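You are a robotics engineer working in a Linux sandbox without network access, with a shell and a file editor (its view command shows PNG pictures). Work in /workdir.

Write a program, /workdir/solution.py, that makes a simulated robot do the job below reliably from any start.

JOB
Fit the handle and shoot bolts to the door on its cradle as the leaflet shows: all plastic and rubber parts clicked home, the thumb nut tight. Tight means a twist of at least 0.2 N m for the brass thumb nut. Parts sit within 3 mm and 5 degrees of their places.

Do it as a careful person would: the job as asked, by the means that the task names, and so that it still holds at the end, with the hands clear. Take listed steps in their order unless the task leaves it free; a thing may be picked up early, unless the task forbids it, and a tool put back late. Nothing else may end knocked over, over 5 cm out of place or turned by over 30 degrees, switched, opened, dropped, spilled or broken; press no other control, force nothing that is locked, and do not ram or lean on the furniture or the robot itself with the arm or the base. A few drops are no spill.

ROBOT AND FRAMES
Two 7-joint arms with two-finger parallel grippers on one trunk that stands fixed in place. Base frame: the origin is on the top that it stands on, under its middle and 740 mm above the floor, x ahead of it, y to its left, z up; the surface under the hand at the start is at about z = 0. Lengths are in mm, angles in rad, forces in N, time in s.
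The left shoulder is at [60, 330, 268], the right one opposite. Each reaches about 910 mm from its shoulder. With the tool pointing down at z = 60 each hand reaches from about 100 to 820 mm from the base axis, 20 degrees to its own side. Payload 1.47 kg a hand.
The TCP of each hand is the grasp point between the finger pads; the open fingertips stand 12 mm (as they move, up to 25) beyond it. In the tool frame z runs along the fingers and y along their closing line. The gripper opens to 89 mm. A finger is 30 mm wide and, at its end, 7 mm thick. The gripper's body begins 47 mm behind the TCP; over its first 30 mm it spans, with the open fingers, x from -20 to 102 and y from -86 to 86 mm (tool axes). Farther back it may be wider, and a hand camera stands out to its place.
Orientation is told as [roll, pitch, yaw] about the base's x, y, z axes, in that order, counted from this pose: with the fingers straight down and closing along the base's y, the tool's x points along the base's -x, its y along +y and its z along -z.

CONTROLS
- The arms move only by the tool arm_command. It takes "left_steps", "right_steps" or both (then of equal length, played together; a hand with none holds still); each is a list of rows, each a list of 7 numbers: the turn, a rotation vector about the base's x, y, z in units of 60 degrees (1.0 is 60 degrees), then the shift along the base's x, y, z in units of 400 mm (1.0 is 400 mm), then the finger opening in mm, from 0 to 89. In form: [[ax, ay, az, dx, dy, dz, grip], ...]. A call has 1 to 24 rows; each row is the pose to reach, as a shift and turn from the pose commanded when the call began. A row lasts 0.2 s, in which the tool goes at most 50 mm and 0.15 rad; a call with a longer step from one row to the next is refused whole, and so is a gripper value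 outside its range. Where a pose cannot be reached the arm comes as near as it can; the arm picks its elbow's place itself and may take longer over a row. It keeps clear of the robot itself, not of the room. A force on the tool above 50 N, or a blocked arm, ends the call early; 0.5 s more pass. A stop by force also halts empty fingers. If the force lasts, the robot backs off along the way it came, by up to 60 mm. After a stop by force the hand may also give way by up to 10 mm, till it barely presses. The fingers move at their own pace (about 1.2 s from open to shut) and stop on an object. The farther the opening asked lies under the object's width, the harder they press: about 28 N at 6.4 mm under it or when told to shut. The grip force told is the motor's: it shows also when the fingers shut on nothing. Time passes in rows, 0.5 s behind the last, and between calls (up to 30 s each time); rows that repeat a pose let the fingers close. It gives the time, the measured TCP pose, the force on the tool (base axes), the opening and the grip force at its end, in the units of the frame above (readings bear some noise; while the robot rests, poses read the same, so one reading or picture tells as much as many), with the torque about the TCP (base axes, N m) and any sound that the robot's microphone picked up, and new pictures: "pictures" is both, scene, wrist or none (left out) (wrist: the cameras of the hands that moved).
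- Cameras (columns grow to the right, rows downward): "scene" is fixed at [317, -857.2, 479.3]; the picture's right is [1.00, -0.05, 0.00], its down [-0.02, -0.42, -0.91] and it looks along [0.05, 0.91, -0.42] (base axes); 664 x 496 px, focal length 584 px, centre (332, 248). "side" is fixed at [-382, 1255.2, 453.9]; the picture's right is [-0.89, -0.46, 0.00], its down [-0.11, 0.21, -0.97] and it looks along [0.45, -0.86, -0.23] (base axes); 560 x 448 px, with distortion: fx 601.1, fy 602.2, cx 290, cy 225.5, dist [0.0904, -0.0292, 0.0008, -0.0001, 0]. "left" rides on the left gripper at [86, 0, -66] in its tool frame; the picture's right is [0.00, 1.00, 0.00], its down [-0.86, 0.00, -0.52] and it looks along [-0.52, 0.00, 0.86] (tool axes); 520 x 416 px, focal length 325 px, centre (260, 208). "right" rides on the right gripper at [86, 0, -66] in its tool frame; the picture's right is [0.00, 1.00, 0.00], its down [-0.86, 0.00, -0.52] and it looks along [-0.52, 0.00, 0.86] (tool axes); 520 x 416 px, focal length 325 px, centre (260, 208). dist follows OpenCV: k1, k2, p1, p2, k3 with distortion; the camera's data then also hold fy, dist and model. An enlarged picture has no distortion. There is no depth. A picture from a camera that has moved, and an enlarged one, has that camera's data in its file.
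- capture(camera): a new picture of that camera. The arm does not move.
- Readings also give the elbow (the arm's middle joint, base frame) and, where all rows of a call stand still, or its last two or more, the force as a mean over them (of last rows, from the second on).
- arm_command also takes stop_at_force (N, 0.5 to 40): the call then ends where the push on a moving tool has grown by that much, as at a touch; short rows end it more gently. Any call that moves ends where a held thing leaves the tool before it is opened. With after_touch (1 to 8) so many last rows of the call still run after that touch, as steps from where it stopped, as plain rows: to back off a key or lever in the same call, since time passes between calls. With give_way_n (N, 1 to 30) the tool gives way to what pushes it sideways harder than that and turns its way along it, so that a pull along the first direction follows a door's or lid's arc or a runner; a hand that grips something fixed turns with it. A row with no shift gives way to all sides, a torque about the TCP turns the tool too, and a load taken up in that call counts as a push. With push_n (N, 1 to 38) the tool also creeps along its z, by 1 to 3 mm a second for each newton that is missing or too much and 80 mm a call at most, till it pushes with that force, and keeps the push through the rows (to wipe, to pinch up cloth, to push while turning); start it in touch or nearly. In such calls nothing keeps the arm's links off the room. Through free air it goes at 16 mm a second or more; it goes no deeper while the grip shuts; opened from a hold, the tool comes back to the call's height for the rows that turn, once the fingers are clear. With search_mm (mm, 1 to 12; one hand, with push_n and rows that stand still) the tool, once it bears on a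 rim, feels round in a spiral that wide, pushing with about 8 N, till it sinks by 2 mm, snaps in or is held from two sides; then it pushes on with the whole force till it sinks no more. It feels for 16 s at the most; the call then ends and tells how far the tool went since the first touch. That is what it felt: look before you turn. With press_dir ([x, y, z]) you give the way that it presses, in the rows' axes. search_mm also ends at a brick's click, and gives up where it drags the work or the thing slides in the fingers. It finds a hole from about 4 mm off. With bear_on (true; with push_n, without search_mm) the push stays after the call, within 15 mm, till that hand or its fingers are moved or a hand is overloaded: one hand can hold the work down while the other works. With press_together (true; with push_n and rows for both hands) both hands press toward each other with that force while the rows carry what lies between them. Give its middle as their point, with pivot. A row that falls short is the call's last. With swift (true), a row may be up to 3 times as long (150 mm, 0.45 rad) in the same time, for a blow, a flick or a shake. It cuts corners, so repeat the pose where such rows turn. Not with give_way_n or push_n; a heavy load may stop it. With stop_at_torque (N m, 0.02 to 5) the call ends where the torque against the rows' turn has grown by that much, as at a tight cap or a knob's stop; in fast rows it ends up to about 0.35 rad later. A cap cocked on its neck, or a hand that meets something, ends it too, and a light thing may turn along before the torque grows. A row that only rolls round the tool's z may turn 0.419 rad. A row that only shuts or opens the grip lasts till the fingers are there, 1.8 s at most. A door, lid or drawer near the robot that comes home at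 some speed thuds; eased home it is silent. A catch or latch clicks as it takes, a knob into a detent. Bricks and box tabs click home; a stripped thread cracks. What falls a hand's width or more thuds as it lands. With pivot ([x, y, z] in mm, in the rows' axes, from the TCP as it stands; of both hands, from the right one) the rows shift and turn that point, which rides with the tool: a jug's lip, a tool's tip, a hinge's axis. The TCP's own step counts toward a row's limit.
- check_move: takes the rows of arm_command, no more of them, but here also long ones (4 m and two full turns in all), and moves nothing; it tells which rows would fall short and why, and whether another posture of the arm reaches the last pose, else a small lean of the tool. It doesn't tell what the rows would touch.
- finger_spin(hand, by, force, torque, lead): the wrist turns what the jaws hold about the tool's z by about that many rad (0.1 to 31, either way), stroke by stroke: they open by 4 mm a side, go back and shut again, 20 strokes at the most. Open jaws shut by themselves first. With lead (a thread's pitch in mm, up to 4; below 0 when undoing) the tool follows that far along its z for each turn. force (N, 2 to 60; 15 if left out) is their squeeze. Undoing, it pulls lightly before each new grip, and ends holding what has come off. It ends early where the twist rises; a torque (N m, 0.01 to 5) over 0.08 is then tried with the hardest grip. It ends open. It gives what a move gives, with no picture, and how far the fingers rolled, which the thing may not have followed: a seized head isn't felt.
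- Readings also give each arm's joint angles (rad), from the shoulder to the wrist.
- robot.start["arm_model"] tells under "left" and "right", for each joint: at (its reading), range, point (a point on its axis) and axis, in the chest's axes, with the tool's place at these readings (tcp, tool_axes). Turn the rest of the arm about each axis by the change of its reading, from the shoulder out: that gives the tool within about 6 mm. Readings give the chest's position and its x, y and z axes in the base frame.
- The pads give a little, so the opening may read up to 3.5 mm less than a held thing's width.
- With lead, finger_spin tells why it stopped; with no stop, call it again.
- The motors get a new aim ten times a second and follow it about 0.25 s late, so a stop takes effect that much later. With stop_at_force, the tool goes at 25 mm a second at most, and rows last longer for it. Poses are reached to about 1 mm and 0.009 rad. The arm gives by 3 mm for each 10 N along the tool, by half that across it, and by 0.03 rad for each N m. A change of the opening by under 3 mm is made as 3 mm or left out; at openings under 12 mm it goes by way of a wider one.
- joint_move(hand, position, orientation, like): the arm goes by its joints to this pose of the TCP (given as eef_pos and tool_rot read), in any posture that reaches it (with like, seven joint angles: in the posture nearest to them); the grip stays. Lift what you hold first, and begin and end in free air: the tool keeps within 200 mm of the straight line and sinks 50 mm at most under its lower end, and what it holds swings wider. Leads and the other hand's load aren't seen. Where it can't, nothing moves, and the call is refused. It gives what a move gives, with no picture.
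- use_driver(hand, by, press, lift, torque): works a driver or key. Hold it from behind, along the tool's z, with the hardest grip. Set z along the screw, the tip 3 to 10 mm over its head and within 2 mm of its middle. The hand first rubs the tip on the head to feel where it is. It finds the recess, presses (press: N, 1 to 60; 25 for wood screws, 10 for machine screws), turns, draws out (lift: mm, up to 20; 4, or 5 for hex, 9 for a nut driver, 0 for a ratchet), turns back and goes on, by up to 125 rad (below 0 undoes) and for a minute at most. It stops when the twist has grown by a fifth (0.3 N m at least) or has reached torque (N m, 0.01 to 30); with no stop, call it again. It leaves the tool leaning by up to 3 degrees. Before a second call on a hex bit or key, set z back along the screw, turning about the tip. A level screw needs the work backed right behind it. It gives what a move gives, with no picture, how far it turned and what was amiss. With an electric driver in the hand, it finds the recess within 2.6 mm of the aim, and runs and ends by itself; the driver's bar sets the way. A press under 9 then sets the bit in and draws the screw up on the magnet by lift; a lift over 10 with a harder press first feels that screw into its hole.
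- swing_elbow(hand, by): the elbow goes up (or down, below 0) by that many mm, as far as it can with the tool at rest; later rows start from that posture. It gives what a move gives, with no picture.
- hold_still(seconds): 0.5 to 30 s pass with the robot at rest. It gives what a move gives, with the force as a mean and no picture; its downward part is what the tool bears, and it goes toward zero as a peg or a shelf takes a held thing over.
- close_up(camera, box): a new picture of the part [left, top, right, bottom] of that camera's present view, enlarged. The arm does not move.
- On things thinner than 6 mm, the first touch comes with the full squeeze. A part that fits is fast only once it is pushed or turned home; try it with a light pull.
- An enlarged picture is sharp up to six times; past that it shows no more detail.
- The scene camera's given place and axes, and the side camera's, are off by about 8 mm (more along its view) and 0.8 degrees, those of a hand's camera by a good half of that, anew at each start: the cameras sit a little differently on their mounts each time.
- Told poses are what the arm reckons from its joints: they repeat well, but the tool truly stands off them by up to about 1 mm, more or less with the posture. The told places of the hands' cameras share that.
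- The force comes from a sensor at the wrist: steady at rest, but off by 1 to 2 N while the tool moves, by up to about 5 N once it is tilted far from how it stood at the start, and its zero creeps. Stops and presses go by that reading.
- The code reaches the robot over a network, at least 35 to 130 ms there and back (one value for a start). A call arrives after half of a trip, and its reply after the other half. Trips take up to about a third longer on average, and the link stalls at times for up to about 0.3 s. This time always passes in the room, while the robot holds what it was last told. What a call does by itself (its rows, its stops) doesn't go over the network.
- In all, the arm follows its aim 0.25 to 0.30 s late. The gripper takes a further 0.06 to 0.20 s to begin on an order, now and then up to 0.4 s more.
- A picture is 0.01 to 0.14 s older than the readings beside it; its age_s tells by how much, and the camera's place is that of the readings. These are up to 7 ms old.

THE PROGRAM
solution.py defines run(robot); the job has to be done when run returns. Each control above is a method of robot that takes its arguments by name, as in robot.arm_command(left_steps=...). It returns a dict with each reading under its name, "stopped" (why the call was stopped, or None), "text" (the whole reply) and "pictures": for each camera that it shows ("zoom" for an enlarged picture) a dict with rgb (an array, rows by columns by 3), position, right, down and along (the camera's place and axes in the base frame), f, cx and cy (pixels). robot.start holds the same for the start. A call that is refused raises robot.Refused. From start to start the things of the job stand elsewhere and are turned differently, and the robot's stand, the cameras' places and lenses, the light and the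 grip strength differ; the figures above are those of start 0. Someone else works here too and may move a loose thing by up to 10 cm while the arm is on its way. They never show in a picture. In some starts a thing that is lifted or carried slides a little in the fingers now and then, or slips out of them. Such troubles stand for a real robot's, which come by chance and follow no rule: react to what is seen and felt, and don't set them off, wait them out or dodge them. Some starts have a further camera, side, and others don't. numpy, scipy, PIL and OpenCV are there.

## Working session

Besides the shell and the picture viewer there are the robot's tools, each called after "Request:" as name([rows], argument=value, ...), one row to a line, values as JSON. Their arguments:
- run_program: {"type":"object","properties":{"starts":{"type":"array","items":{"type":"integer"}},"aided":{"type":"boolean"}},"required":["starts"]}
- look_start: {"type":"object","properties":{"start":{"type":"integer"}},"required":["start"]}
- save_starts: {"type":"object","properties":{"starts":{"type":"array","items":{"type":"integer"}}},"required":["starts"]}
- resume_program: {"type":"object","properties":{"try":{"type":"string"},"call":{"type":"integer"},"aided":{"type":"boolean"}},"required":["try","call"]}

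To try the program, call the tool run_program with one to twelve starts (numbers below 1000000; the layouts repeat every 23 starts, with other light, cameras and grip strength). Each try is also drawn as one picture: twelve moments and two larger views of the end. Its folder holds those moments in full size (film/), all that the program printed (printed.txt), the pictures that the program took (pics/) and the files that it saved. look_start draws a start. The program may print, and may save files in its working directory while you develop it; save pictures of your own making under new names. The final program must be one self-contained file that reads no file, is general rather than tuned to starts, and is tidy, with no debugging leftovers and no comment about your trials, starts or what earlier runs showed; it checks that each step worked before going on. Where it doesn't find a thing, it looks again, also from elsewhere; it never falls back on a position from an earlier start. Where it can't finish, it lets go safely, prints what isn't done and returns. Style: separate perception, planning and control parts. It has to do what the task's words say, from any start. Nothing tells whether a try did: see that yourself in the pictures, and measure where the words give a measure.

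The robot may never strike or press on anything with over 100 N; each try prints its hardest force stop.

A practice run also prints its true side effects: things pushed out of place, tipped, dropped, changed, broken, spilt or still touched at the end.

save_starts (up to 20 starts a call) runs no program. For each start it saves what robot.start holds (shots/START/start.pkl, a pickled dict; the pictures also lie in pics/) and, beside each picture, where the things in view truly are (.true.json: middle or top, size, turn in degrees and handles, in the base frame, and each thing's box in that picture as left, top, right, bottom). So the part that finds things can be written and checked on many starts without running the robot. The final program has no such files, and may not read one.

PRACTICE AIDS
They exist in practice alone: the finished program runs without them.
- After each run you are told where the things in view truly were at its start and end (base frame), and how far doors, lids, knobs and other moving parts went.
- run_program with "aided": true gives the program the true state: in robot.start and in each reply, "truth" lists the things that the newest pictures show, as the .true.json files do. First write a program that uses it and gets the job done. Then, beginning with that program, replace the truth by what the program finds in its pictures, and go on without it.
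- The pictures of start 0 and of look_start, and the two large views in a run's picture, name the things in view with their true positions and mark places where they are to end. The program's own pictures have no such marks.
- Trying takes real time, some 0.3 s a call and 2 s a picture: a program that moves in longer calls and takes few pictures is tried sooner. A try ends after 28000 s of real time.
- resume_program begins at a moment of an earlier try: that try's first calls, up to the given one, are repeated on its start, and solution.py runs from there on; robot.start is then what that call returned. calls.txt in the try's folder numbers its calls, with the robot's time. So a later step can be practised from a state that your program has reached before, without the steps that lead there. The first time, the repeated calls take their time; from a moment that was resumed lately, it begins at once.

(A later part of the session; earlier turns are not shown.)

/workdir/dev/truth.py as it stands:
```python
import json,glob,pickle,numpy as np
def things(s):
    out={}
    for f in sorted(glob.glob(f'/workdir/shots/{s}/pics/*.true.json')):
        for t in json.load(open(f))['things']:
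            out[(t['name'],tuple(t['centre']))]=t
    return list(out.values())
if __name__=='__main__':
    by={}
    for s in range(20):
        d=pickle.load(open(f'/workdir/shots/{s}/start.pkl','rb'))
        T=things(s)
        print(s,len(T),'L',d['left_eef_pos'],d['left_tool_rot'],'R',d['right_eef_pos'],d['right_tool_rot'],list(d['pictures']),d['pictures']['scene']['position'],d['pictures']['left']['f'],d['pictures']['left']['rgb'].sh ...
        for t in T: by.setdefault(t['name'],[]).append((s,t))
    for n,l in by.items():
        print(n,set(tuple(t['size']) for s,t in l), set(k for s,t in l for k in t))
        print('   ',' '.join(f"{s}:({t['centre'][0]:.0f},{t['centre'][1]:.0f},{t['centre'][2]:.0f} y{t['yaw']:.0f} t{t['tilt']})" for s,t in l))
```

```bash
cd /workdir && python -c "import solution; print('ok')" && cat dev/sim.py
```

```text
ok
"""planner on the true layouts"""
import time
from lib import *
from truth import things
NAMES={'handle':HANDLE,'crank':CRANK,'shoot bolt':BOLT,'washer':WASHER,'bush':BUSH,'clip':CLIP,'buffer':BUFFER,'guide':GUIDE,'nut':NUT}
def true_pose(t):
    k=next(v for n,v in NAMES.items() if n in t['name']); yaw,tilt=np.radians([t['yaw'],t['tilt']])
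    if 5<t['tilt']<175: R=turn((yaw+PI/2)*Z)@turn(tilt*X)
    else: R=turn((yaw+(0 if k in(HANDLE,BOLT) else PI/2))*Z)@turn(tilt*X)
    T=pose(R,np.array(t['centre'])-R@k.middle)
    low=apply(T,k.shape.solids.corners)[:,2].min(); g=min((0,12,14,17,21.5),key=lambda z:abs(z-low))
    return k,shifted(T,(g-low)*Z) if abs(g-low)<1.6 else T
LEAF=[-62,-45,13,3,5,0,3,10,4,20,0,5,0,65,-3,30,0,39,29,16]
def mkbench(s):
    T=things(s); b=Bench(); g=lambda n:[t for t in T if n in t['name']]
    d=g('panel')[0]; w=g('washer')[0]['centre']; cy=round((w[1]+255-25)/50)*50+25
    b.door=b.add(DOOR,at(d['centre'][0]-4,d['centre'][1],0,np.radians(d['yaw']+90))); b.cradle=b.add(CRADLE,at(274.5,cy))
    b.board=b.add(BOARD,at(w[0]-90,w[1]-54)); bs=g('shoot bolt'); m=np.mean([t['centre'] for t in bs],axis=0)
    b.add(RACK,at(m[0],m[1],0,np.radians(bs[0]['yaw'])))
    b.foreign=robot_room()+next_bench_room().placed(at(y=cy))+LEAFLET.solids.placed(at(549,cy+LEAF[s]))+other_kit_room().placed(at(314,cy+550))+LEAFLET.solids.placed(at(530,cy+800))
    for t in T:
        if 'panel' not in t['name']: k,P=true_pose(t); b.add(k.shape,P,k,1.0)
    class R: start=pickle.load(open('/workdir/shots/%d/start.pkl'%s,'rb'))
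    return b,R
def seats(b,k):
    D=b.cradle.pose@at(z=52)
    return {HANDLE:[(D@at(-15,0,-40,-PI/2),.5)],BUSH:[(D@at(-15,0,6),2.5)],CRANK:[(D@at(-15,0,14),.5)],BOLT:[(D@at(-15-20*s,0,18.2,s*PI/2),4) for s in(1,-1)],CLIP:[(D@at(-15+20*s,0,22),2.5) for s in(1,-1)],
     GUIDE:[(D@at(x,y,18.2),2.5) for x,y in GUIDE_BOSSES],WASHER:[(D@at(-15,0,30),1)],NUT:[(D@at(-15,0,33),6.5)],BUFFER:[(D@at(x,y,12),2.5) for x,y in BUFFER_BOSSES]}[k]
def desc(g): return '%s%.0f° w%.0f/%.0f r%.1f'%(g.hand.name[0],np.degrees(angle(g.tool[:3,2],-Z)),g.width,g.opening,g.room)
def teleport(rig,hand,T):
    rig.readings=dict(rig.readings); n=hand.name
    rig.readings[n+'_eef_pos']=T[:3,3]; rig.readings[n+'_tool_rot']=Rotation.from_matrix(T[:3,:3]@TOOL_DOWN).as_euler('xyz'); rig.readings[n+'_joint angles']=hand.kinematics.solve(T)[0][0]; rig.readings[n+'_finger_gap']=30.
def ways(rig,P,a,z):
    teleport(rig,a.hand,P.parking(a.hand)); out=''
    for g in (a,z):
        T=shifted(g.tool,55*Z); out+='' if P.way(g.hand,T) else ' NOWAY'; teleport(rig,g.hand,T)
    return out
def move(b,rig,p,goals,limit):
    k=p.kind; lines=[]; worst=0
    for hop in range(6):
        t=time.time(); P=Planner(b,rig.hands,[p]); c,a,z=P.journey(p,goals)
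        if a is None:
            t=time.time(); sh=P.shove(p); print('  NO PLAN',k.name,p.middle.round(),np.degrees(angle(p.pose[:3,2],Z)).round(),'shove',sh and (sh[0].name,sh[1][:3,3].round(),round(np.degrees(angle(sh[1][:3,2],-Z))),sh[2].round()),'%.1fs'%(time.time()-t))
            if not sh: return False
            p.pose=shifted(p.pose,sh[2]); continue
        hold=inverse(a.part)@a.tool; w=ways(rig,P,a,z); done=not goals or z.berth is goals[0]; worst=max(worst,c+100*bool(w))
        lines.append('%s c%.1f %s>%s %s tip%s%s'%(p.middle.round().astype(int).tolist(),c,desc(a),desc(z),'goal' if done else '',apply(hold,fingertip(a.width)*Z).round(1).tolist(),w)); p.pose=z.berth.pose
        if done: break
    if worst>limit: print('  ',k.name,' | '.join(lines))
    return True
if __name__=='__main__':
 limit=float(sys.argv[1])
 for s in map(int,sys.argv[2:]):
  b,R=mkbench(s); rig=Rig(R); print('START',s)
  for p in b.loose():
    if np.all(np.abs(apply(inverse(b.cradle.pose),p.middle)[:2])<(76,196)): move(b,rig,p,[],limit/2)
  for k in(HANDLE,BUSH,CRANK,BOLT,CLIP,GUIDE,WASHER,NUT,BUFFER):
    if k is BUSH:
        g=Planner(b,rig.hands,[b.door]).door_grips(b.door.pose,b.cradle.pose@at(z=52))
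        if g is None or limit<1: print('   door',g and [(x[:3,3].round().tolist(),round(np.degrees(angle(x[:3,2],-Z)))) for x in g.values()])
        b.door.pose=b.cradle.pose@at(z=52)
    S=[Berth(T,rel,10,b.door) for T,rel in seats(b,k)]
    ps=b.loose([k])
    if k is BOLT: ps.sort(key=lambda p:-p.middle[1])
    for i,p in enumerate(ps):
        move(b,rig,p,S[i:],limit*(1 if k in(GUIDE,BUFFER) else .4))
        p.pose=S[i].pose; p.loose=False
```

```bash
cd /workdir && cat src/70_job.py
```

```text
# ======================================================================================
# The job
# ======================================================================================

class Stuck(Exception):
    """A step cannot be finished."""


class Worker:
    """Looks around the bench and moves parts on it."""

    def __init__(self, robot):
        self.rig, self.bench = Rig(robot), Bench()
        self.hands = self.rig.hands
        self.failed = []  # hands and tool poses that led to trouble
        self.board_moved = False
        self.load = None  # the hand, the part, its pose in the tool frame and its width

    def planner(self, *without):
        return Planner(self.bench, self.hands, without, self.failed)

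    def others(self, part, *more):
        return self.bench.solids([part, *more]).near(part.middle, part.kind.radius + 150)

    # ---------------------------------------------------------------- getting about

    def go(self, hand, target, alone=True):
        """Takes a hand to a pose in free air, with the other one out of its way."""
        if alone:
            self.park(self.hands[1 - hand.side])
        if self.load and self.load[0] is hand:
            _, part, held, _ = self.load
            way = self.planner(part).way(hand, target, apply(held, part.shape.points[::4]))
        else:
            way = self.planner().way(hand, target)
        if way is None:
            raise Trouble(f"there is no free way for the {hand.name} hand")
        hand.follow(*way)

    def park(self, hand):
        if not hand.parked:
            self.go(hand, self.planner().parking(hand), alone=False)
            hand.parked = True

    def face(self, point, reach, pitch, part=None, hands=None, **wishes):
        """Brings a camera to where it sees a point from so far off, and gives its hand."""
        for _ in range(3):
            choice = self.planner(part).viewpoint(hands or self.hands, np.array(point, float), reach, pitch, **wishes)
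            if choice is None:
                break
            try:
                self.go(*choice)
                return choice[0]
            except Trouble:
                self.failed.append(choice)
        raise Trouble(f"no camera can be brought to see {np.round(point)}")

    # ---------------------------------------------------------------- looking

    def sweep(self, points, height, heading=0.0):
        """Views straight down on some points, as far as they can be reached."""
        views = []
        for point in points:
            try:
                hand = self.face(point, height, 0.55, heading=heading)
                views.append(hand.overview())
            except Trouble as trouble:
                print(trouble)
        return views

    def calibrate(self, hand, door):
        """Finds how the hand's camera sits, from views of the door from several sides. Gives the door's pose."""
        for _ in range(3):
            middle, sightings, views = door[:3, 3] * (1, 1, 0), [], []
            towards = (hand.kinematics.shoulder - middle) * (1, 1, 0)
            point = middle + unit(towards) * np.clip(np.linalg.norm(towards) - 550, 0, 110)
            while len(sightings) < 4 and len(views) < 6:
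                views.append(self.face(point, 330, 0.25, hands=[hand], unlike=views).look(point, 600))
                found = find_door(views[-1], middle, 130, 130)
                if found.score > 0.38 and found.seen > 150:
                    sightings.append((views[-1], found.pose))
            if len(sightings) >= 3:
                hand.correction, door, spread = mount_correction(sightings)
                if spread < 1.6:
                    return door
        raise Stuck(f"the {hand.name} camera could not be calibrated")

    def explore(self):
        """Finds the door, calibrates the cameras on it, and maps the bench around it."""
        bench = self.bench
        for hand in self.hands:
            self.park(hand)
        views = []
        for y, heading in ((-150, 0), (200, 0), (-500, 0), (0, PI), (-350, PI), (450, 0), (-750, 0)):
            views += self.sweep([(350, y, 0)], 520, heading)
            found = find_door(views[-1], (440, y, 0), 200, 400) if views else Fit(None, 0, 0)
            if found.score > 0.38 and found.seen > 200:
                break
        else:
            raise Stuck("the door was not found")
        door = found.pose
        for hand in self.hands[::-1]:
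            hand.jaws(0)
            door = self.calibrate(hand, door)
            own = [y for y in door[1, 3] + np.array([50, -210, -470, 310]) if (y > 40) == (hand.side == 0)]
            views += self.sweep([(330, y, 0) for y in own if abs(y - views[0].eye[1]) > 60], 520)
        for view in views:
            view.pose = view.told @ min(self.hands, key=lambda hand: hand.name != view.camera).correction
        bench.door = bench.add(DOOR, door)
        for attempt in range(3):
            found = find_flat(CRADLE, views, (280, door[1, 3], 0), 110, 150, (-0.05, 0, 0.05), bench.door.solids)
            if found.score > 0.3:
                break
            views += self.sweep([(250, door[1, 3] + 200 * attempt - 100, 0)], 420, PI)
        else:
            raise Stuck("the cradle was not found")
        bench.cradle = bench.add(CRADLE, found.pose)
        bench.find_fixtures(views)
        bench.scan(views, KINDS)

    def see_board(self):
        """Looks again where the kit board lies, if it may have been dragged."""
        board, moved, self.board_moved = self.bench.board, self.board_moved, False
        if moved:
            views = self.sweep([board.middle], 340)
            yaws = yaw_of(board.pose) + np.array([-0.06, 0, 0.06])
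            found = find_flat(BOARD, views, board.middle, 24, 24, yaws, self.bench.solids([board]), cell=2.0)
            if found.score > 0.3:
                board.pose = found.pose

    def searches(self, kind):
        """Looks for a kind of part in ever more thorough ways, pausing after each."""
        x, y, _ = self.bench.cradle.pose[:3, 3]
        for height, heading, xs, ys, thorough in (
                (520, PI, [350], (40, -220, -480, 300), False),
                (280, 0, [x], (-110, 110), True),
                (360, PI / 2, [170, 480], (-450, -230, -10, 210, 400), True),
                (360, -PI / 2, [120, 340, 560], (-520, -310, -100, 110, 320), True)):
            for point in itertools.product(xs, np.add(ys, y), [0]):
                self.bench.scan(self.sweep([point], height, heading), [kind], thorough)
                yield

    def inspect(self, part):
        """Looks at a part from close by and notes its pose; tells whether it is there."""
        kind, middle, others = part.kind, part.middle, self.others(part)
        reach, width, radius = 190 + kind.radius, 2 * kind.radius + 60, min(kind.radius, 25)
        headings = [wrap(yaw_of(part.pose) + PI / 2, PI) + a for a in (0, PI)] if kind is BOLT else [None, None]
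        hand = self.face(middle, reach, 0.25, part, radius=radius, heading=headings[0])
        views = [hand.look(middle, width)]
        found = pose_from_one(kind, part.pose, views[0], others)
        doubtful = part.failures or (kind in LONG_KINDS and lies_over(self.bench.cradle, part))
        if doubtful or found.score * outline_share(kind, found.pose, views[0], others) < 0.5:
            hints = [found.pose, part.pose] if found.score > 0.45 else [part.pose, found.pose]
            hand = self.face(middle, reach, 0.1, part, radius=radius, unlike=views, heading=headings[1])
            views.append(hand.look(middle, width))
            found = pose_from_two(kind, hints, views, others)
            share = np.mean([outline_share(kind, found.pose, view, others) for view in views])
            if found.score * max(share, 0.55) < (0.22 if kind is HANDLE else 0.3) or share < 0.22 or found.seen < 70:
                self.bench.dismiss(part)
                self.bench.scan([hand.overview()], [kind], thorough=kind in LONG_KINDS)
                return False
        part.pose, part.views, part.score = found.pose, views, 1.0
        self.bench.drop_doubles(part)
        return True

    def find(self, kind, near):
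        """A loose part of a kind, seen from close by. One that is near a point comes first."""
        searches = self.searches(kind)
        for _ in range(60):
            parts = self.bench.loose([kind])
            if parts:
                part = min(parts, key=lambda p: (np.linalg.norm(p.middle - near) > 30, p.failures // 2, not p.views))
                if part.views or self.inspect(part):
                    return part
            elif next(searches, "none left") == "none left":
                break
        raise Stuck(f"no {kind.name} was found")

    # ---------------------------------------------------------------- handling

    def check_load(self):
        hand, part, held, width = self.load
        part.pose = hand.pose @ held
        if not hand.holds(width):
            raise Trouble(f"the fingers don't hold the {part.kind.name} as they should")

    def pick(self, part, grip):
        """Takes a part and lifts it a little. Tells False if a light pull shows that it is fast."""
        hand, kind = grip.hand, part.kind
        self.go(hand, shifted(grip.tool, HEADROOM * Z))
        hand.jaws(grip.opening)
        view, part.views = hand.look(part.middle, 2 * kind.radius + 40), []
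        found = fit(kind.shape, grip.part, [view], RESTING, (4, 2, 1, 0.5), self.others(part))
        if found.seen > 25 and (found.score < 0.35 or kind.misfit(found.pose, grip.part) > 4):
            raise Trouble(f"the {kind.name} is not where it was seen")
        held = inverse(grip.tool) @ grip.part
        tool = found.pose @ inverse(held) if found.seen > 25 else grip.tool
        closing = tool[:3, 1]
        if abs(closing[2]) > 0.15:
            hand.move(shifted(tool, 15 * unit(Z - closing[2] * closing)), stride=5, stop_at_force=5)
        dip = grip.room + 0.5 if kind in (WASHER, BOLT) and grip.room < 2 else 0  # thin parts are taken at the ground
        hand.move(shifted(tool, -dip * Z), stride=5, stop_at_force=5)
        if distance(hand.pose, shifted(tool, -dip * Z)) > 2.5:
            raise Trouble(f"the fingers met something on their way to the {kind.name}")
        hand.jaws(0)
        if not hand.holds(grip.width):
            hand.jaws(grip.opening)
            raise Trouble(f"the fingers did not shut on the {kind.name} as they should")
        offset = apply(inverse(hand.pose), tool[:3, 3]) * (1, 0, 1)
        self.load, self.rig.loss = (hand, part, shifted(held, offset), grip.width), {}
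        if self.bench.door.solids.clearance(part.middle[None])[0] < 40 and part.middle[2] > CRADLE_TOP:
            for _ in range(3):
                hand.move(shifted(tool, 9 * Z), stride=2, stop_at_force=4)
                if hand.pose[2, 3] > tool[2, 3] + 4:
                    break
            else:
                self.let_go(grip.opening)
                return False
        hand.rise(30)
        self.check_load()
        return True

    def let_go(self, opening):
        hand, part, held, _ = self.load
        part.pose, self.load = hand.pose @ held, None
        hand.jaws(opening)
        hand.rise(HEADROOM)

    def hover(self, grip, berths):
        """Carries the load over its berth and looks how it sits in the fingers.

        Where it has slid, another way to place it is planned. Gives the grip and the view.
        """
        hand, part, held, width = self.load
        planner = self.planner(part)
        for _ in range(4):
            below = planner.coarse.room_at([grip.part], part.shape.points[::4])[0, 0]
            self.go(hand, shifted(grip.tool, (max(-below, 0) + 24) * Z))
            self.check_load()
            view = hand.look((part.middle + apply(grip.part, part.kind.middle)) / 2, 2 * part.kind.radius + 70)
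            found = pose_in_hand(part.kind, part.pose, hand.pose, view)
            slid = part.kind.misfit(found.pose, part.pose) > part.kind.tolerance
            held = inverse(hand.pose) @ found.pose
            self.load = hand, part, held, width
            self.check_load()
            if not slid:
                return grip, view
            grip = (planner.placement(hand, part.kind, held, width, [grip.berth])
                    or planner.placement(hand, part.kind, held, width, berths)
                    or planner.placement_aside(hand, part, held, width))
            if grip is None:
                break
        raise Trouble(f"the {part.kind.name} has slid in the fingers")

    def seat_in_sight(self, part, seat, anchor, views):
        """A part's seat as some views show it. A shoot bolt's tip is aimed at its notch in the door's wall."""
        seen = seat_as_seen(seat, anchor, views, self.others(part, anchor) + part.solids)
        if part.kind is not BOLT:
            return seen
        door = self.bench.door
        notch = seat_as_seen(seat @ at(180), door, views, self.others(part, door) + part.solids)
        return pose(align(seen[:3, 0], (notch - seen)[:3, 3]) @ seen[:3, :3], seen[:3, 3])

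    def lower(self, hand, target, grip):
        """Lowers the load till it is home or nearly. Where it catches, the hand yields, then feels for the hole."""
        part, anchor = self.load[1], grip.berth.anchor

        def height():
            return hand.pose[2, 3] - target[2, 3]

        def sink(to):
            return hand.move(shifted(target, to * Z), stride=4.5, stop_at_force=3)

        top, bottom = height(), -min(grip.berth.release + 1, grip.room - 0.3)
        hand.move(shifted(target, (top - 11) * Z))
        stopped = sink(top - 20) or sink(bottom)
        if anchor is None or not stopped or height() < 0.6:
            return True
        self.board_moved |= anchor is self.bench.board
        steady = anchor is not self.bench.board and part.kind not in (WASHER, HANDLE)
        yielding, feeling = {"push_n": 6, "give_way_n": 1.5}, {"push_n": 8, "search_mm": 3}
        for push in [yielding] + [feeling if steady else yielding] * 2:
            hand.bear_down(4, **push)
            hand.change_push(-0.85 * max(hand.force[2], 0))
            self.check_load()
            if height() > 1.6:
                hand.move(shifted(hand.pose, (bottom - height()) * Z), stride=4.5, stop_at_force=3)
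            if height() < 1.6 or distance(hand.pose, shifted(target, height() * Z)) > 6:
                break
        return height() < 1.6

    def place(self, grip, berths=()):
        """Puts the load down at a berth, lets go and looks whether it is there."""
        hand, part = self.load[:2]
        for nearer in (0.0, 1.4, -1.4):
            grip, view = self.hover(grip, berths)
            berth, seat = grip.berth, grip.part
            if berth.anchor:
                seat = self.seat_in_sight(part, seat, berth.anchor, [view])
            held = self.load[2]
            if not part.kind.folds:
                seat = pose(align((grip.tool @ held)[:3, 2], seat[:3, 2]) @ (grip.tool @ held)[:3, :3], seat[:3, 3])
< truncated lines 303-414 >
...lf.bench.door.pose @ at(x, y, z, yaw), release, self.CARE, anchor, perch)

    def seat_under(self, part, berth):
        """A berth's pose as the views of a part show it, if they show the part at home or perched there."""
        kind = part.kind
        if np.linalg.norm(part.middle - apply(berth.pose, kind.middle)) > 15:
            return None
        seat = self.seat_in_sight(part, berth.pose, berth.anchor, part.views)
        sight = part.middle - part.views[0].eye  # a single view doesn't tell how far off the part is
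        for height in (0, berth.perch):
            rise = np.clip(apply(seat, kind.middle)[2] + height - part.middle[2], -2.5, 2.5) * (len(part.views) == 1)
            if kind.misfit(shifted(part.pose, rise * sight / sight[2]), shifted(seat, height * Z)) < kind.tolerance:
                return seat
        return None

    def fit_part(self, kind, seats, fasten):
        """Brings a part to the first of some seats and makes it fast there; gives the seat that it has filled."""
        self.rig.clicks, tries = 0, 0
        for _ in self.attempts(24, f"fitting a {kind.name}"):
            try:
                part, fast = self.find(kind, apply(seats[0].pose, kind.middle)), False
                berth = min(seats, key=lambda berth: distance(berth.pose, part.pose))
                seat = self.seat_under(part, berth)
                if seat is None or berth is not seats[0] or tries >= 2:
                    self.rig.clicks, tries = 0, 0
                    fast = not self.carry(part, seats) and seat is not None
                    if not fast:
                        continue
                tries += 1
                if fasten is None or fasten(part, berth._replace(pose=seat)) or (fast and kind is not NUT):
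                    part.loose, part.pose = False, part.pose if kind is CRANK else kind.twin(seat, part.pose)
                    return berth
                part.views = []
            except Trouble as trouble:
                print(trouble)

    def fit_parts(self, kind, seats, fasten=None):
        """Fills some seats in their order. Those that are still free can hold a part while it is gripped anew."""
        while seats:
            filled = self.fit_part(kind, seats, fasten)
            seats = [berth for berth in seats if berth is not filled]

    def bring_tips(self, part, point, gap, opening, leans):
        """Brings the fingertips over a point of a seated part. Gives the hand and the pose that touches it."""
        choice = self.planner(part).touch(point, gap, opening - gap, leans)
        if choice is None:
            raise Trouble(f"the fingers can't get at the {part.kind.name}")
        hand, tool = choice
        try:
            self.go(hand, shifted(tool, HEADROOM * Z))
        except Trouble:
            self.failed.append(choice)
            raise
        hand.jaws(opening)
        return choice

    def press(self, part, berth):
        """Presses a part home with the fingertips; tells whether it clicked."""
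        point = apply(berth.pose, part.shape.solids.corners[:, 2].max() * Z)
        gap = 15.0 if part.kind is BUSH else 0.0
        hand, tool = self.bring_tips(part, point, gap, gap, np.radians((0,) if gap else (0, 8, -8, 16, -16)))
        hand.move(shifted(tool, (berth.perch + 3.5) * Z), stride=5, stop_at_force=5)
        if distance(hand.pose, tool) < berth.perch + 6:
            for push in (13, 25, 37):
                hand.bear_down(6, push_n=push, give_way_n=2)
                if self.rig.clicks > 0:
                    break
            else:
                hand.change_push(43 - max(hand.force[2], 35))
            hand.change_push(-max(hand.force[2], 0))
        hand.rise(HEADROOM)
        if self.rig.clicks < 1:
            self.failed.append((hand, tool))
        return self.rig.clicks > 0

    def tighten(self, nut, berth):
        """Runs the nut down the stud; tells whether it then resists a twist of over 0.2 N m."""
        lowest = berth.pose[2, 3] + 4
        hand, tool = self.bring_tips(nut, np.r_[nut.pose[:2, 3], max(nut.pose[2, 3] + 4, lowest)], 24.8, 38.0, [0.0])
        hand.reach(tool, stride=5, stop_at_force=5)
        twist = 0.0
        for _ in range(7):
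            reply = self.rig.call("finger_spin", hand=hand.name, by=31, force=20, torque=0.27, lead=1)
            hand.opening = hand.gap
            hand.move(shifted(hand.pose, max(lowest + fingertip(24.8) - hand.pose[2, 3], 0) * Z))
            if reply["stopped"] and "twist" in reply["stopped"]:
                twist = self.try_twist(hand)
                if twist > 0.215:
                    break
        hand.rise(60)
        view = hand.look(apply(berth.pose, NUT.middle), 70)
        seat = seat_as_seen(berth.pose, self.bench.fitted(CRANK)[0], [view], self.others(nut, *self.bench.fitted(CRANK)))
        found = fit(NUT.shape, seat, [view], (0.01, 0.01, 0.01, 0.3, 0.3, 4), (4, 2, 1, 0.5), self.others(nut))
        nut.pose = found.pose
        print(f"the thumb nut resists {twist:.2f} N m, {found.pose[2, 3] - seat[2, 3]:.1f} mm above its seat")
        return twist > 0.215 and found.pose[2, 3] - seat[2, 3] < 3

    def try_twist(self, hand):
        """Turns the nut on with the hardest grip, and gives the largest twist that it resisted."""
        opening, twists = hand.opening, []
        hand.jaws(0)
        rest = hand.twist
        for _ in range(4):
            self.rig.play({hand: [hand.pose @ at(yaw=0.012 * k) for k in (1, 2, 2)]})
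            twists.append(abs(hand.twist - rest))
            if twists[-1] > 0.25:
                break
        hand.jaws(opening)
        return max(twists)

    # ---------------------------------------------------------------- the door

    def clear_cradle(self):
        """Moves aside the loose parts that lie on the cradle or in the door."""
        bench = self.bench
        bench.scan(self.sweep([bench.cradle.pose[:3, 3]], 400), SMALL_KINDS)
        for _ in self.attempts(20, "clearing the cradle"):
            parts = [part for part in bench.loose() if lies_over(bench.cradle, part) or lies_over(bench.door, part)]
            if not parts:
                return
            try:
                if parts[0].views or self.inspect(parts[0]):
                    self.carry(parts[0])
            except Trouble as trouble:
                print(trouble)

    def nest_handle(self):
        """Puts the handle into its nest, or sees to it that it still lies there."""
        self.clear_cradle()
        for handle in self.bench.fitted(HANDLE):
            handle.loose, handle.views = True, []
        # Aimed at the tab by the spindle: one that met the lever's end would tilt the handle in the fingers.
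        seat = self.bench.cradle.pose @ at(SPINDLE_X, 1.0, CRADLE_FLOOR, -PI / 2)
        self.fit_parts(HANDLE, [Berth(seat, 2.5, self.CARE, self.bench.cradle)])

    def see_door(self):
        """The door's pose, from above its last known place."""
        bench, door = self.bench, self.bench.door
        others = bench.solids([door])
        for heading in (0, PI, PI / 2):
            views = self.sweep([door.pose[:3, 3]], 420, heading)
            poses = [door.pose, pose(door.pose[:3, :3], door.pose[:3, 3] * (1, 1, 0))]
            poses += [bench.cradle.pose @ at(z=CRADLE_TOP + height) for height in (0, 8)]
            poses += [find_door(view, door.pose[:3, 3], 130, 130).pose for view in views]
            found = best_fit(DOOR, poses, views, (0.05, 0.05, 0.05, 6, 6, 3), (6, 3, 1.5, 0.8), others)
            if found.score > 0.36 and found.seen > 200:
                return found.pose
        raise Stuck("the door is lost from sight")

    def set_jaws(self, opening):
        for hand in self.hands:
            hand.opening = opening
        self.rig.play({hand: [hand.pose] for hand in self.hands})

    def grip_door(self, grips):
        """Shuts both hands on the door's wall, and gives their poses in the door's frame."""
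        door, targets = self.bench.door, {}
        for hand in self.hands:
            found = fit(DOOR, door.pose, [hand.look(apply(hand.pose, (0, 0, 70)), 300)],
                        (0.003, 0.003, 0.01, 3, 3, 0.5), (4, 2, 1, 0.5), self.bench.solids([door]))
            planned, seen = door.pose @ grips[hand], found.pose @ grips[hand]
            if found.score < 0.3 or distance(seen, planned) > 5:
                raise Trouble("the door is not where it was seen")
            targets[hand] = pose(planned[:3, :3], seen[:3, 3])
        if self.rig.move(targets, stride=5, stop_at_force=6):
            raise Trouble("the fingers met something on their way to the door")
        self.set_jaws(0)
        return {hand: inverse(door.pose) @ hand.pose for hand in self.hands}

    def move_door(self, grips, target, **options):
        """Takes the held door to a pose, and notes how far it has come; tells why it was stopped."""
        if not all(0.7 < hand.gap < 5 for hand in self.hands):
            raise Trouble("the fingers don't hold the door as they should")
        stopped = self.rig.move({hand: target @ grip for hand, grip in grips.items()}, **options)
        lag = np.mean([(hand.pose - target @ grip)[:3, 3] for hand, grip in grips.items()], axis=0)
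        self.bench.door.pose = shifted(target, lag)
        return stopped

    def lift_door(self, grips, goal):
        """Takes the held door up and over to another place, where it clears the spindle."""
        start = self.bench.door.pose
        for waypoint in (shifted(start, 12 * Z), *(shifted(T, (112 - T[2, 3]) * Z) for T in (start, goal))):
            if self.move_door(grips, waypoint, stride=25):
                raise Trouble("the door met something on its way")

    def carry_door(self, home, seat):
        """Lifts the door with both hands and lowers it over the spindle. Where it catches on that, it goes back."""
        door = self.bench.door
        grips = self.planner(door).door_grips(home, seat)
        if grips is None:
            raise Trouble("no way was found to hold the door")
        for hand in sorted(self.hands, key=lambda hand: hand.parked):
            self.go(hand, shifted(door.pose @ grips[hand], 60 * Z), alone=False)
        self.set_jaws(18)
        try:
            grips = self.grip_door(grips)
            self.lift_door(grips, seat)
            views = [hand.look(apply(hand.pose, (0, 0, 30)), 300) for hand in self.hands]
            above = shifted(seat, 60 * Z)
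            found = fit(DOOR, above, views, (0.02, 0.02, 0.02, 3, 3, 3), (6, 3, 1.5, 0.8))
            if found.score > 0.35 and door_misfit(found.pose, above) > 2.5:
                grips = {hand: inverse(found.pose) @ hand.pose for hand in self.hands}
                self.move_door(grips, above, stride=10)
            for _ in range(2):
                self.move_door(grips, shifted(seat, -Z), stride=4.5, stop_at_force=8)
            if door.pose[2, 3] > seat[2, 3] + 10:
                self.lift_door(grips, home)
                self.move_door(grips, shifted(home, 20 * Z), stride=25)
                raise Trouble("the door caught on the spindle")
        except Trouble:
            if any(hand.gap < 5 for hand in self.hands):
                self.rig.move({hand: shifted(hand.pose, (28 - hand.pose[2, 3]) * Z) for hand in self.hands},
                              stride=5, stop_at_force=6)
            raise
        finally:
            self.set_jaws(18)
            self.rig.move({hand: shifted(hand.pose, 70 * Z) for hand in self.hands}, stride=30)

    def lay_door(self):
        door, seat = self.bench.door, self.bench.cradle.pose @ at(z=CRADLE_TOP)
        home = door.pose
        self.clear_cradle()
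        for attempt in self.attempts(7, "laying the door on the cradle"):
            door.pose = self.see_door()
            if door_misfit(door.pose, seat) < 3.5:
                door.pose = seat
                return
            if door.pose[2, 3] < 10:
                home = door.pose
                if attempt:
                    self.nest_handle()
            try:
                self.carry_door(home, seat)
            except Trouble as trouble:
                print(trouble)

    # ---------------------------------------------------------------- the steps

    def steps(self):
        """The leaflet's steps in their order, each with what does it."""
        bench = self.bench

        def last(kind):
            return bench.fitted(kind)[-1]

        def hub(kind):
            return apply(inverse(bench.door.pose), last(kind).pose[:3, 3])[:2]

        def pin(side):
            crank = CRANK.twin(last(CRANK).pose, bench.door.pose)
            return apply(inverse(bench.door.pose) @ crank, (20 * side, 0, 0))[:2]

        def bolts():
            for side in (-1, 1):
                x, y = pin(side)
                yaw = np.arctan2(-180 * side - y, SPINDLE_X + 20 * side - x)
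                self.fit_parts(BOLT, [self.seat(x, y, BOSS_TOP, 4, last(CRANK), yaw=yaw)])

        def lay(kind, z, release, anchor):
            self.fit_parts(kind, [self.seat(*hub(anchor), z, release, last(anchor))])

        def click(kind, places, z, anchor):
            self.fit_parts(kind, [self.seat(*place, z, 2.5, anchor, perch=1.7) for place in places], self.press)

        def nut():
            self.fit_parts(NUT, [self.seat(*hub(CRANK), 33, 6.5, last(CRANK), perch=6)], self.tighten)

        return [("look at the bench", self.explore),
                ("put the handle into its nest", self.nest_handle),
                ("lay the door on the cradle", self.lay_door),
                ("click the bush home", lambda: click(BUSH, [hub(HANDLE)], 6, last(HANDLE))),
                ("put the crank on the spindle", lambda: lay(CRANK, 14, 0.5, HANDLE)),
                ("put the shoot bolts on their pins", bolts),
                ("click the clips home", lambda: click(CLIP, [pin(-1), pin(1)], 22, last(CRANK))),
                ("click the bolt guides home", lambda: click(GUIDE, GUIDE_BOSSES, BOSS_TOP, bench.door)),
                ("put the washer on", lambda: lay(WASHER, 30, 3, CRANK)),
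                ("tighten the thumb nut", nut),
                ("click the buffers home", lambda: click(BUFFER, BUFFER_BOSSES, 12, bench.door))]

    def work(self):
        """Does the steps; gives those that are not done."""
        steps = self.steps()
        try:
            while steps:
                steps[0][1]()
                print("done:", steps.pop(0)[0])
        except (Stuck, Trouble) as trouble:
            print(trouble)
        for hand in self.hands:
            try:
                if self.load and self.load[0] is hand:
                    self.recover(hand)
                self.park(hand)
            except Trouble as trouble:
                print(trouble)
        return [name for name, _ in steps]


def run(robot):
    undone = Fitter(robot).work()
    print("NOT DONE: " + "; ".join(undone) if undone else "All steps are done.")
```

```bash
cd /workdir && sed -n 295,420p src/70_job.py
```

```text
        for nearer in (0.0, 1.4, -1.4):
            grip, view = self.hover(grip, berths)
            berth, seat = grip.berth, grip.part
            if berth.anchor:
                seat = self.seat_in_sight(part, seat, berth.anchor, [view])
            held = self.load[2]
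            if not part.kind.folds:
                seat = pose(align((grip.tool @ held)[:3, 2], seat[:3, 2]) @ (grip.tool @ held)[:3, :3], seat[:3, 3])
            target = shifted(seat @ inverse(held), nearer * unit(np.cross(grip.tool[:3, 1], Z)))
            if self.lower(hand, target, grip):
                break
            hand.rise(25)
        else:
            raise Trouble(f"the {part.kind.name} did not go into its place")
        self.let_go(grip.opening)
        lying = shifted(seat, (berth.perch - berth.release) * Z)
        view = hand.look(apply(lying, part.kind.middle), 2 * part.kind.radius + 50)
        found = fit(part.shape, lying, [view], (0.02, 0.02, 0.1, 2, 2, 0.5), (2.5, 1.2, 0.6), self.others(part))
        part.pose, part.failures = lying, 0
        if found.score > 0.42 and part.kind.misfit(found.pose, lying) < 5:
            part.pose, part.views = found.pose, [view] * (found.score > 0.5 and part.kind in SMALL_KINDS)

    def carry(self, part, seats=()):
        """Takes a part one stage towards the first of some seats, or aside. Tells False if it proves to be fast."""
        self.see_board()
        planner = self.planner(part)
        _, first, second = planner.journey(part, seats)
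        if first is None or part.failures % 4 == 3:
            part.failures += 1
            self.make_room(part, seats)
            return True
        grip = first
        try:
            if not self.pick(part, first):
                return False
            grip = second
            self.place(second, [*seats, *planner.stands(part.kind)])
        except Trouble:
            self.failed.append((grip.hand, grip.tool))
            part.failures += 1
            self.recover(grip.hand)
            raise
        return True

    def recover(self, hand):
        """Frees a hand after trouble, setting down what it holds on a free spot."""
        hand.rise(30)
        if not self.load:
            return
        _, part, held, _ = self.load
        for _ in range(3):
            part.pose = hand.pose @ held
            grip = hand.gap > 1.5 and self.planner(part).placement_aside(hand, part, held, hand.gap + 2)
            try:
                if grip:
                    self.go(hand, shifted(grip.tool, 40 * Z))
                break
            except Trouble:
                self.failed.append((hand, grip.tool))
        if hand.gap > 1.5:
            hand.move(shifted(hand.pose, -hand.pose[2, 3] * Z), stride=5, stop_at_force=3)
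            self.let_go(min(hand.gap + 12, 89))
        else:
            part.pose, self.load = self.rig.loss.get(hand, hand.pose) @ held, None
            part.pose = shifted(part.pose, (self.others(part).level_under(part.middle) + 8 - part.middle[2]) * Z)

    def shove(self, part):
        """Pushes a part to where it lies more freely; tells whether there was a way to."""
        choice = self.planner(part).shove(part)
        if choice is None:
            return False
        hand, tool, shift = choice
        try:
            self.go(hand, shifted(tool, HEADROOM * Z))
            hand.jaws(0)
            hand.reach(tool, stride=5, stop_at_force=5)
            hand.move(shifted(tool, shift + 3 * unit(shift)), stride=5, stop_at_force=6)
            part.pose = shifted(part.pose, (hand.pose - tool)[:3, 3] * (1, 1, 0))
            hand.move(shifted(hand.pose, -3 * unit(shift)))
        except Trouble:
            self.failed.append((hand, tool))
            raise
        finally:
            part.views = []
            hand.rise(HEADROOM)
        return True

    def make_room(self, part, seats):
        """Helps a part that can't be taken: by moving aside a loose part near it or its goal, or by pushing it."""
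        if part.failures == 1:
            part.views = []
            return
        places = np.array([part.middle] + [apply(seat.pose, part.kind.middle) for seat in seats[:1]])
        spans = {other: np.linalg.norm(places - other.middle, axis=1).min() - other.kind.radius
                 for other in self.bench.loose() if other is not part and other.failures < 2}
        other = min(spans, key=spans.get, default=None)
        near = other is not None and spans[other] < 70
        if near and (other.views or self.inspect(other)):
            if self.planner(other).journey(other)[1]:
                self.carry(other)
                other.failures += 1
                return
            other.failures += 2
        if not self.shove(part) and not (near and self.shove(other)):
            part.views = []
            raise Trouble(f"no way was found to take the {part.kind.name}")


class Fitter(Worker):
    """Does the leaflet's steps."""

    CARE = 10.0

    def attempts(self, count, what):
        yield from range(count)
        raise Stuck(f"{what} failed again and again")

    def seat(self, x, y, z, release, anchor, perch=0.0, yaw=0.0):
        """A berth given in the frame of the door."""
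        return Berth(self.bench.door.pose @ at(x, y, z, yaw), release, self.CARE, anchor, perch)

    def seat_under(self, part, berth):
        """A berth's pose as the views of a part show it, if they show the part at home or perched there."""
        kind = part.kind
        if np.linalg.norm(part.middle - apply(berth.pose, kind.middle)) > 15:
            return None
```

```bash
cd /workdir && sed -i 's/(D@at(-15,0,-40,-PI\/2),.5)/(D@at(-15,0,-40,-PI\/2),2.5)/; s/WASHER:\[(D@at(-15,0,30),1)\]/WASHER:[(D@at(-15,0,30),3)]/' dev/sim.py && cd dev && (timeout 500 python -u sim.py 0.5 0 > /tmp/s0.txt 2>&1 & timeout 500 python -u sim.py 25 12 13 15 17 6 16 > /tmp/s1.txt 2>&1; wait; cat /tmp/s0.txt /tmp/s1.txt)
```

```text
START 0
   handle [325, 511, 43] c0.8 l0° w8/24 r53.0>l0° w8/17 r46.1 goal tip[0.0, 0.0, 53.0]
   door [([4.0, 179.0, 32.0], 10), ([0.0, -179.0, 30.0], 0)]
   bush [458, -162, 6] c0.9 r0° w26/37 r4.0>r0° w26/35 r1.5 goal tip[0.0, -2.0, -1.0]
   crank [226, 416, 8] c3.1 l18° w46/62 r6.5>l18° w46/55 r19.0 goal tip[-0.0, 12.3, 10.6]
   shoot bolt [394, 435, 19] c2.0 l0° w12/28 r7.9>l0° w12/21 r1.9 goal tip[62.0, 0.0, 5.9]
   shoot bolt [394, 389, 19] c2.5 l0° w12/28 r7.9>l0° w12/21 r1.9 goal tip[66.0, 0.0, -2.1]
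   clip [297, -106, 20] c2.1 r0° w14/30 r2.0>r0° w14/23 r4.5 goal tip[-0.0, -8.0, 2.0]
   clip [294, -357, 6] c2.5 r10° w14/30 r1.5>r10° w14/23 r4.0 goal tip[-0.0, 10.4, 3.8]
   bolt guide [224, -319, 7] c18.6 r18° w38/54 r1.7>r18° w38/47 r2.7  tip[-0.0, -1.3, 15.2] | [448, 8, 7] c12.6 l65° w38/54 r2.0>l25° w38/47 r2.9  tip[-0.0, 8.2, 0.4] | [280, 55, 73] c1.4 l0° w14/30 r1.8>l0° w14/23 r4.3 goal tip[0.0, 0.0, 5.6]
   bolt guide [81, -98, 7] c19.2 l25° w20/36 r2.1>l25° w20/29 r3.1  tip[2.2, 0.6, 2.9] | [448, 8, 7] c14.4 l55° w38/54 r3.0>l35° w38/47 r2.3  tip[-0.0, 7.6, -0.2] | [280, -15, 73] c1.9 l10° w14/30 r1.7>l10° w14/23 r4.2 goal tip[0.3, -0.0, 6.6]
   bolt guide [424, -320, 7] c12.1 r45° w38/54 r3.5>r45° w38/47 r1.7 goal tip[-0.0, -6.4, 1.5]
  NO PLAN bolt guide [ 382. -269.    7.] 90.0 shove ('right', array([ 347., -273.,   31.]), 24, array([130.,   0.,   0.])) 5.4s
   bolt guide [512, -269, 7] c9.0 r55° w38/54 r3.0>r35° w38/47 r2.3 goal tip[0.0, 7.6, -0.2]
   washer [394, -122, 23] c0.2 r0° w22/38 r4.7>r0° w22/31 r9.6 goal tip[0.0, 0.0, -2.5]
   thumb nut [457, -234, 6] c0.4 r0° w25/41 r2.0>r0° w25/34 r7.9 goal tip[0.0, 0.0, 2.0]
   buffer [116, 16, 8] c18.5 l30° w24/40 r2.0>l0° w24/33 r3.9  tip[-5.0, -10.0, 5.0] | [436, 20, 8] c10.7 l65° w16/32 r1.4>l25° w16/25 r1.7  tip[-0.0, 6.8, 3.2] | [274, -176, 19] c1.3 l0° w16/32 r1.5>l0° w16/25 r4.0 goal tip[0.0, -2.0, 1.5]
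   buffer [616, -235, 8] c12.0 r0° w24/40 r2.9>r0° w24/33 r3.9  tip[-5.0, 0.0, 5.0] | [460, -4, 8] c8.3 l65° w16/32 r4.2>l25° w16/21 r5.0 goal tip[-0.0, 9.6, -0.3]
START 12
  NO PLAN buffer [121. -20.   8.] 90.0 shove ('left', array([132., -47.,  30.]), 24, array([-5., 19.,  0.])) 2.8s
START 13
  NO PLAN clip [ 156. -236.    7.] 90.0 shove ('right', array([ 154., -252.,   28.]), 42, array([ 0., 60.,  0.])) 6.6s
   clip [156, -176, 7] c17.9 l30° w12/28 r1.9>l0° w12/21 r3.9  tip[-4.0, -10.0, 5.8] | [436, -76, 7] c9.0 r55° w14/30 r3.9>r35° w14/23 r2.7 goal tip[0.0, 8.7, -3.5]
START 15
   bolt guide [85, -2, 7] c28.3 l55° w20/36 r2.3>l55° w20/29 r3.3  tip[2.0, 7.0, 2.9] | [448, -4, 7] c10.9 l0° w20/36 r3.0>l0° w20/29 r4.0  tip[13.0, 4.0, 2.9] | [448, -4, 7] c7.2 l65° w38/54 r2.0>l25° w38/47 r2.9 goal tip[-0.0, 8.2, 0.4]
START 17
  NO PLAN clip [ 293. -101.    6.] 0.0 shove ('left', array([318., -97.,  34.]), 32, array([-130.,    0.,    0.])) 3.4s
START 6
  NO PLAN crank [124. 235.   8.] 0.0 shove ('left', array([128., 272.,  31.]), 42, array([ -0., -40.,   0.])) 5.5s
   crank [124, 195, 8] c9.2 r25° w46/62 r6.6>r25° w46/55 r19.1 goal tip[0.0, -12.1, 12.1] NOWAY
   bolt guide [175, -91, 10] c25.3 l0° w38/54 r1.4>l0° w38/47 r2.4  tip[-0.0, -10.0, 11.4] | [448, -64, 10] c17.6 r55° w38/54 r1.9>r35° w38/47 r1.5  tip[-0.0, -3.8, -0.7] | [448, -64, 7] c6.6 r65° w38/54 r2.0>r25° w38/47 r2.9 goal tip[-0.0, 8.2, 0.4]
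START 16
   bush [252, -599, 10] c12.2 r9° w26/33 r3.2>r35° w26/35 r1.4 goal tip[-0.0, 5.5, 6.6]
```

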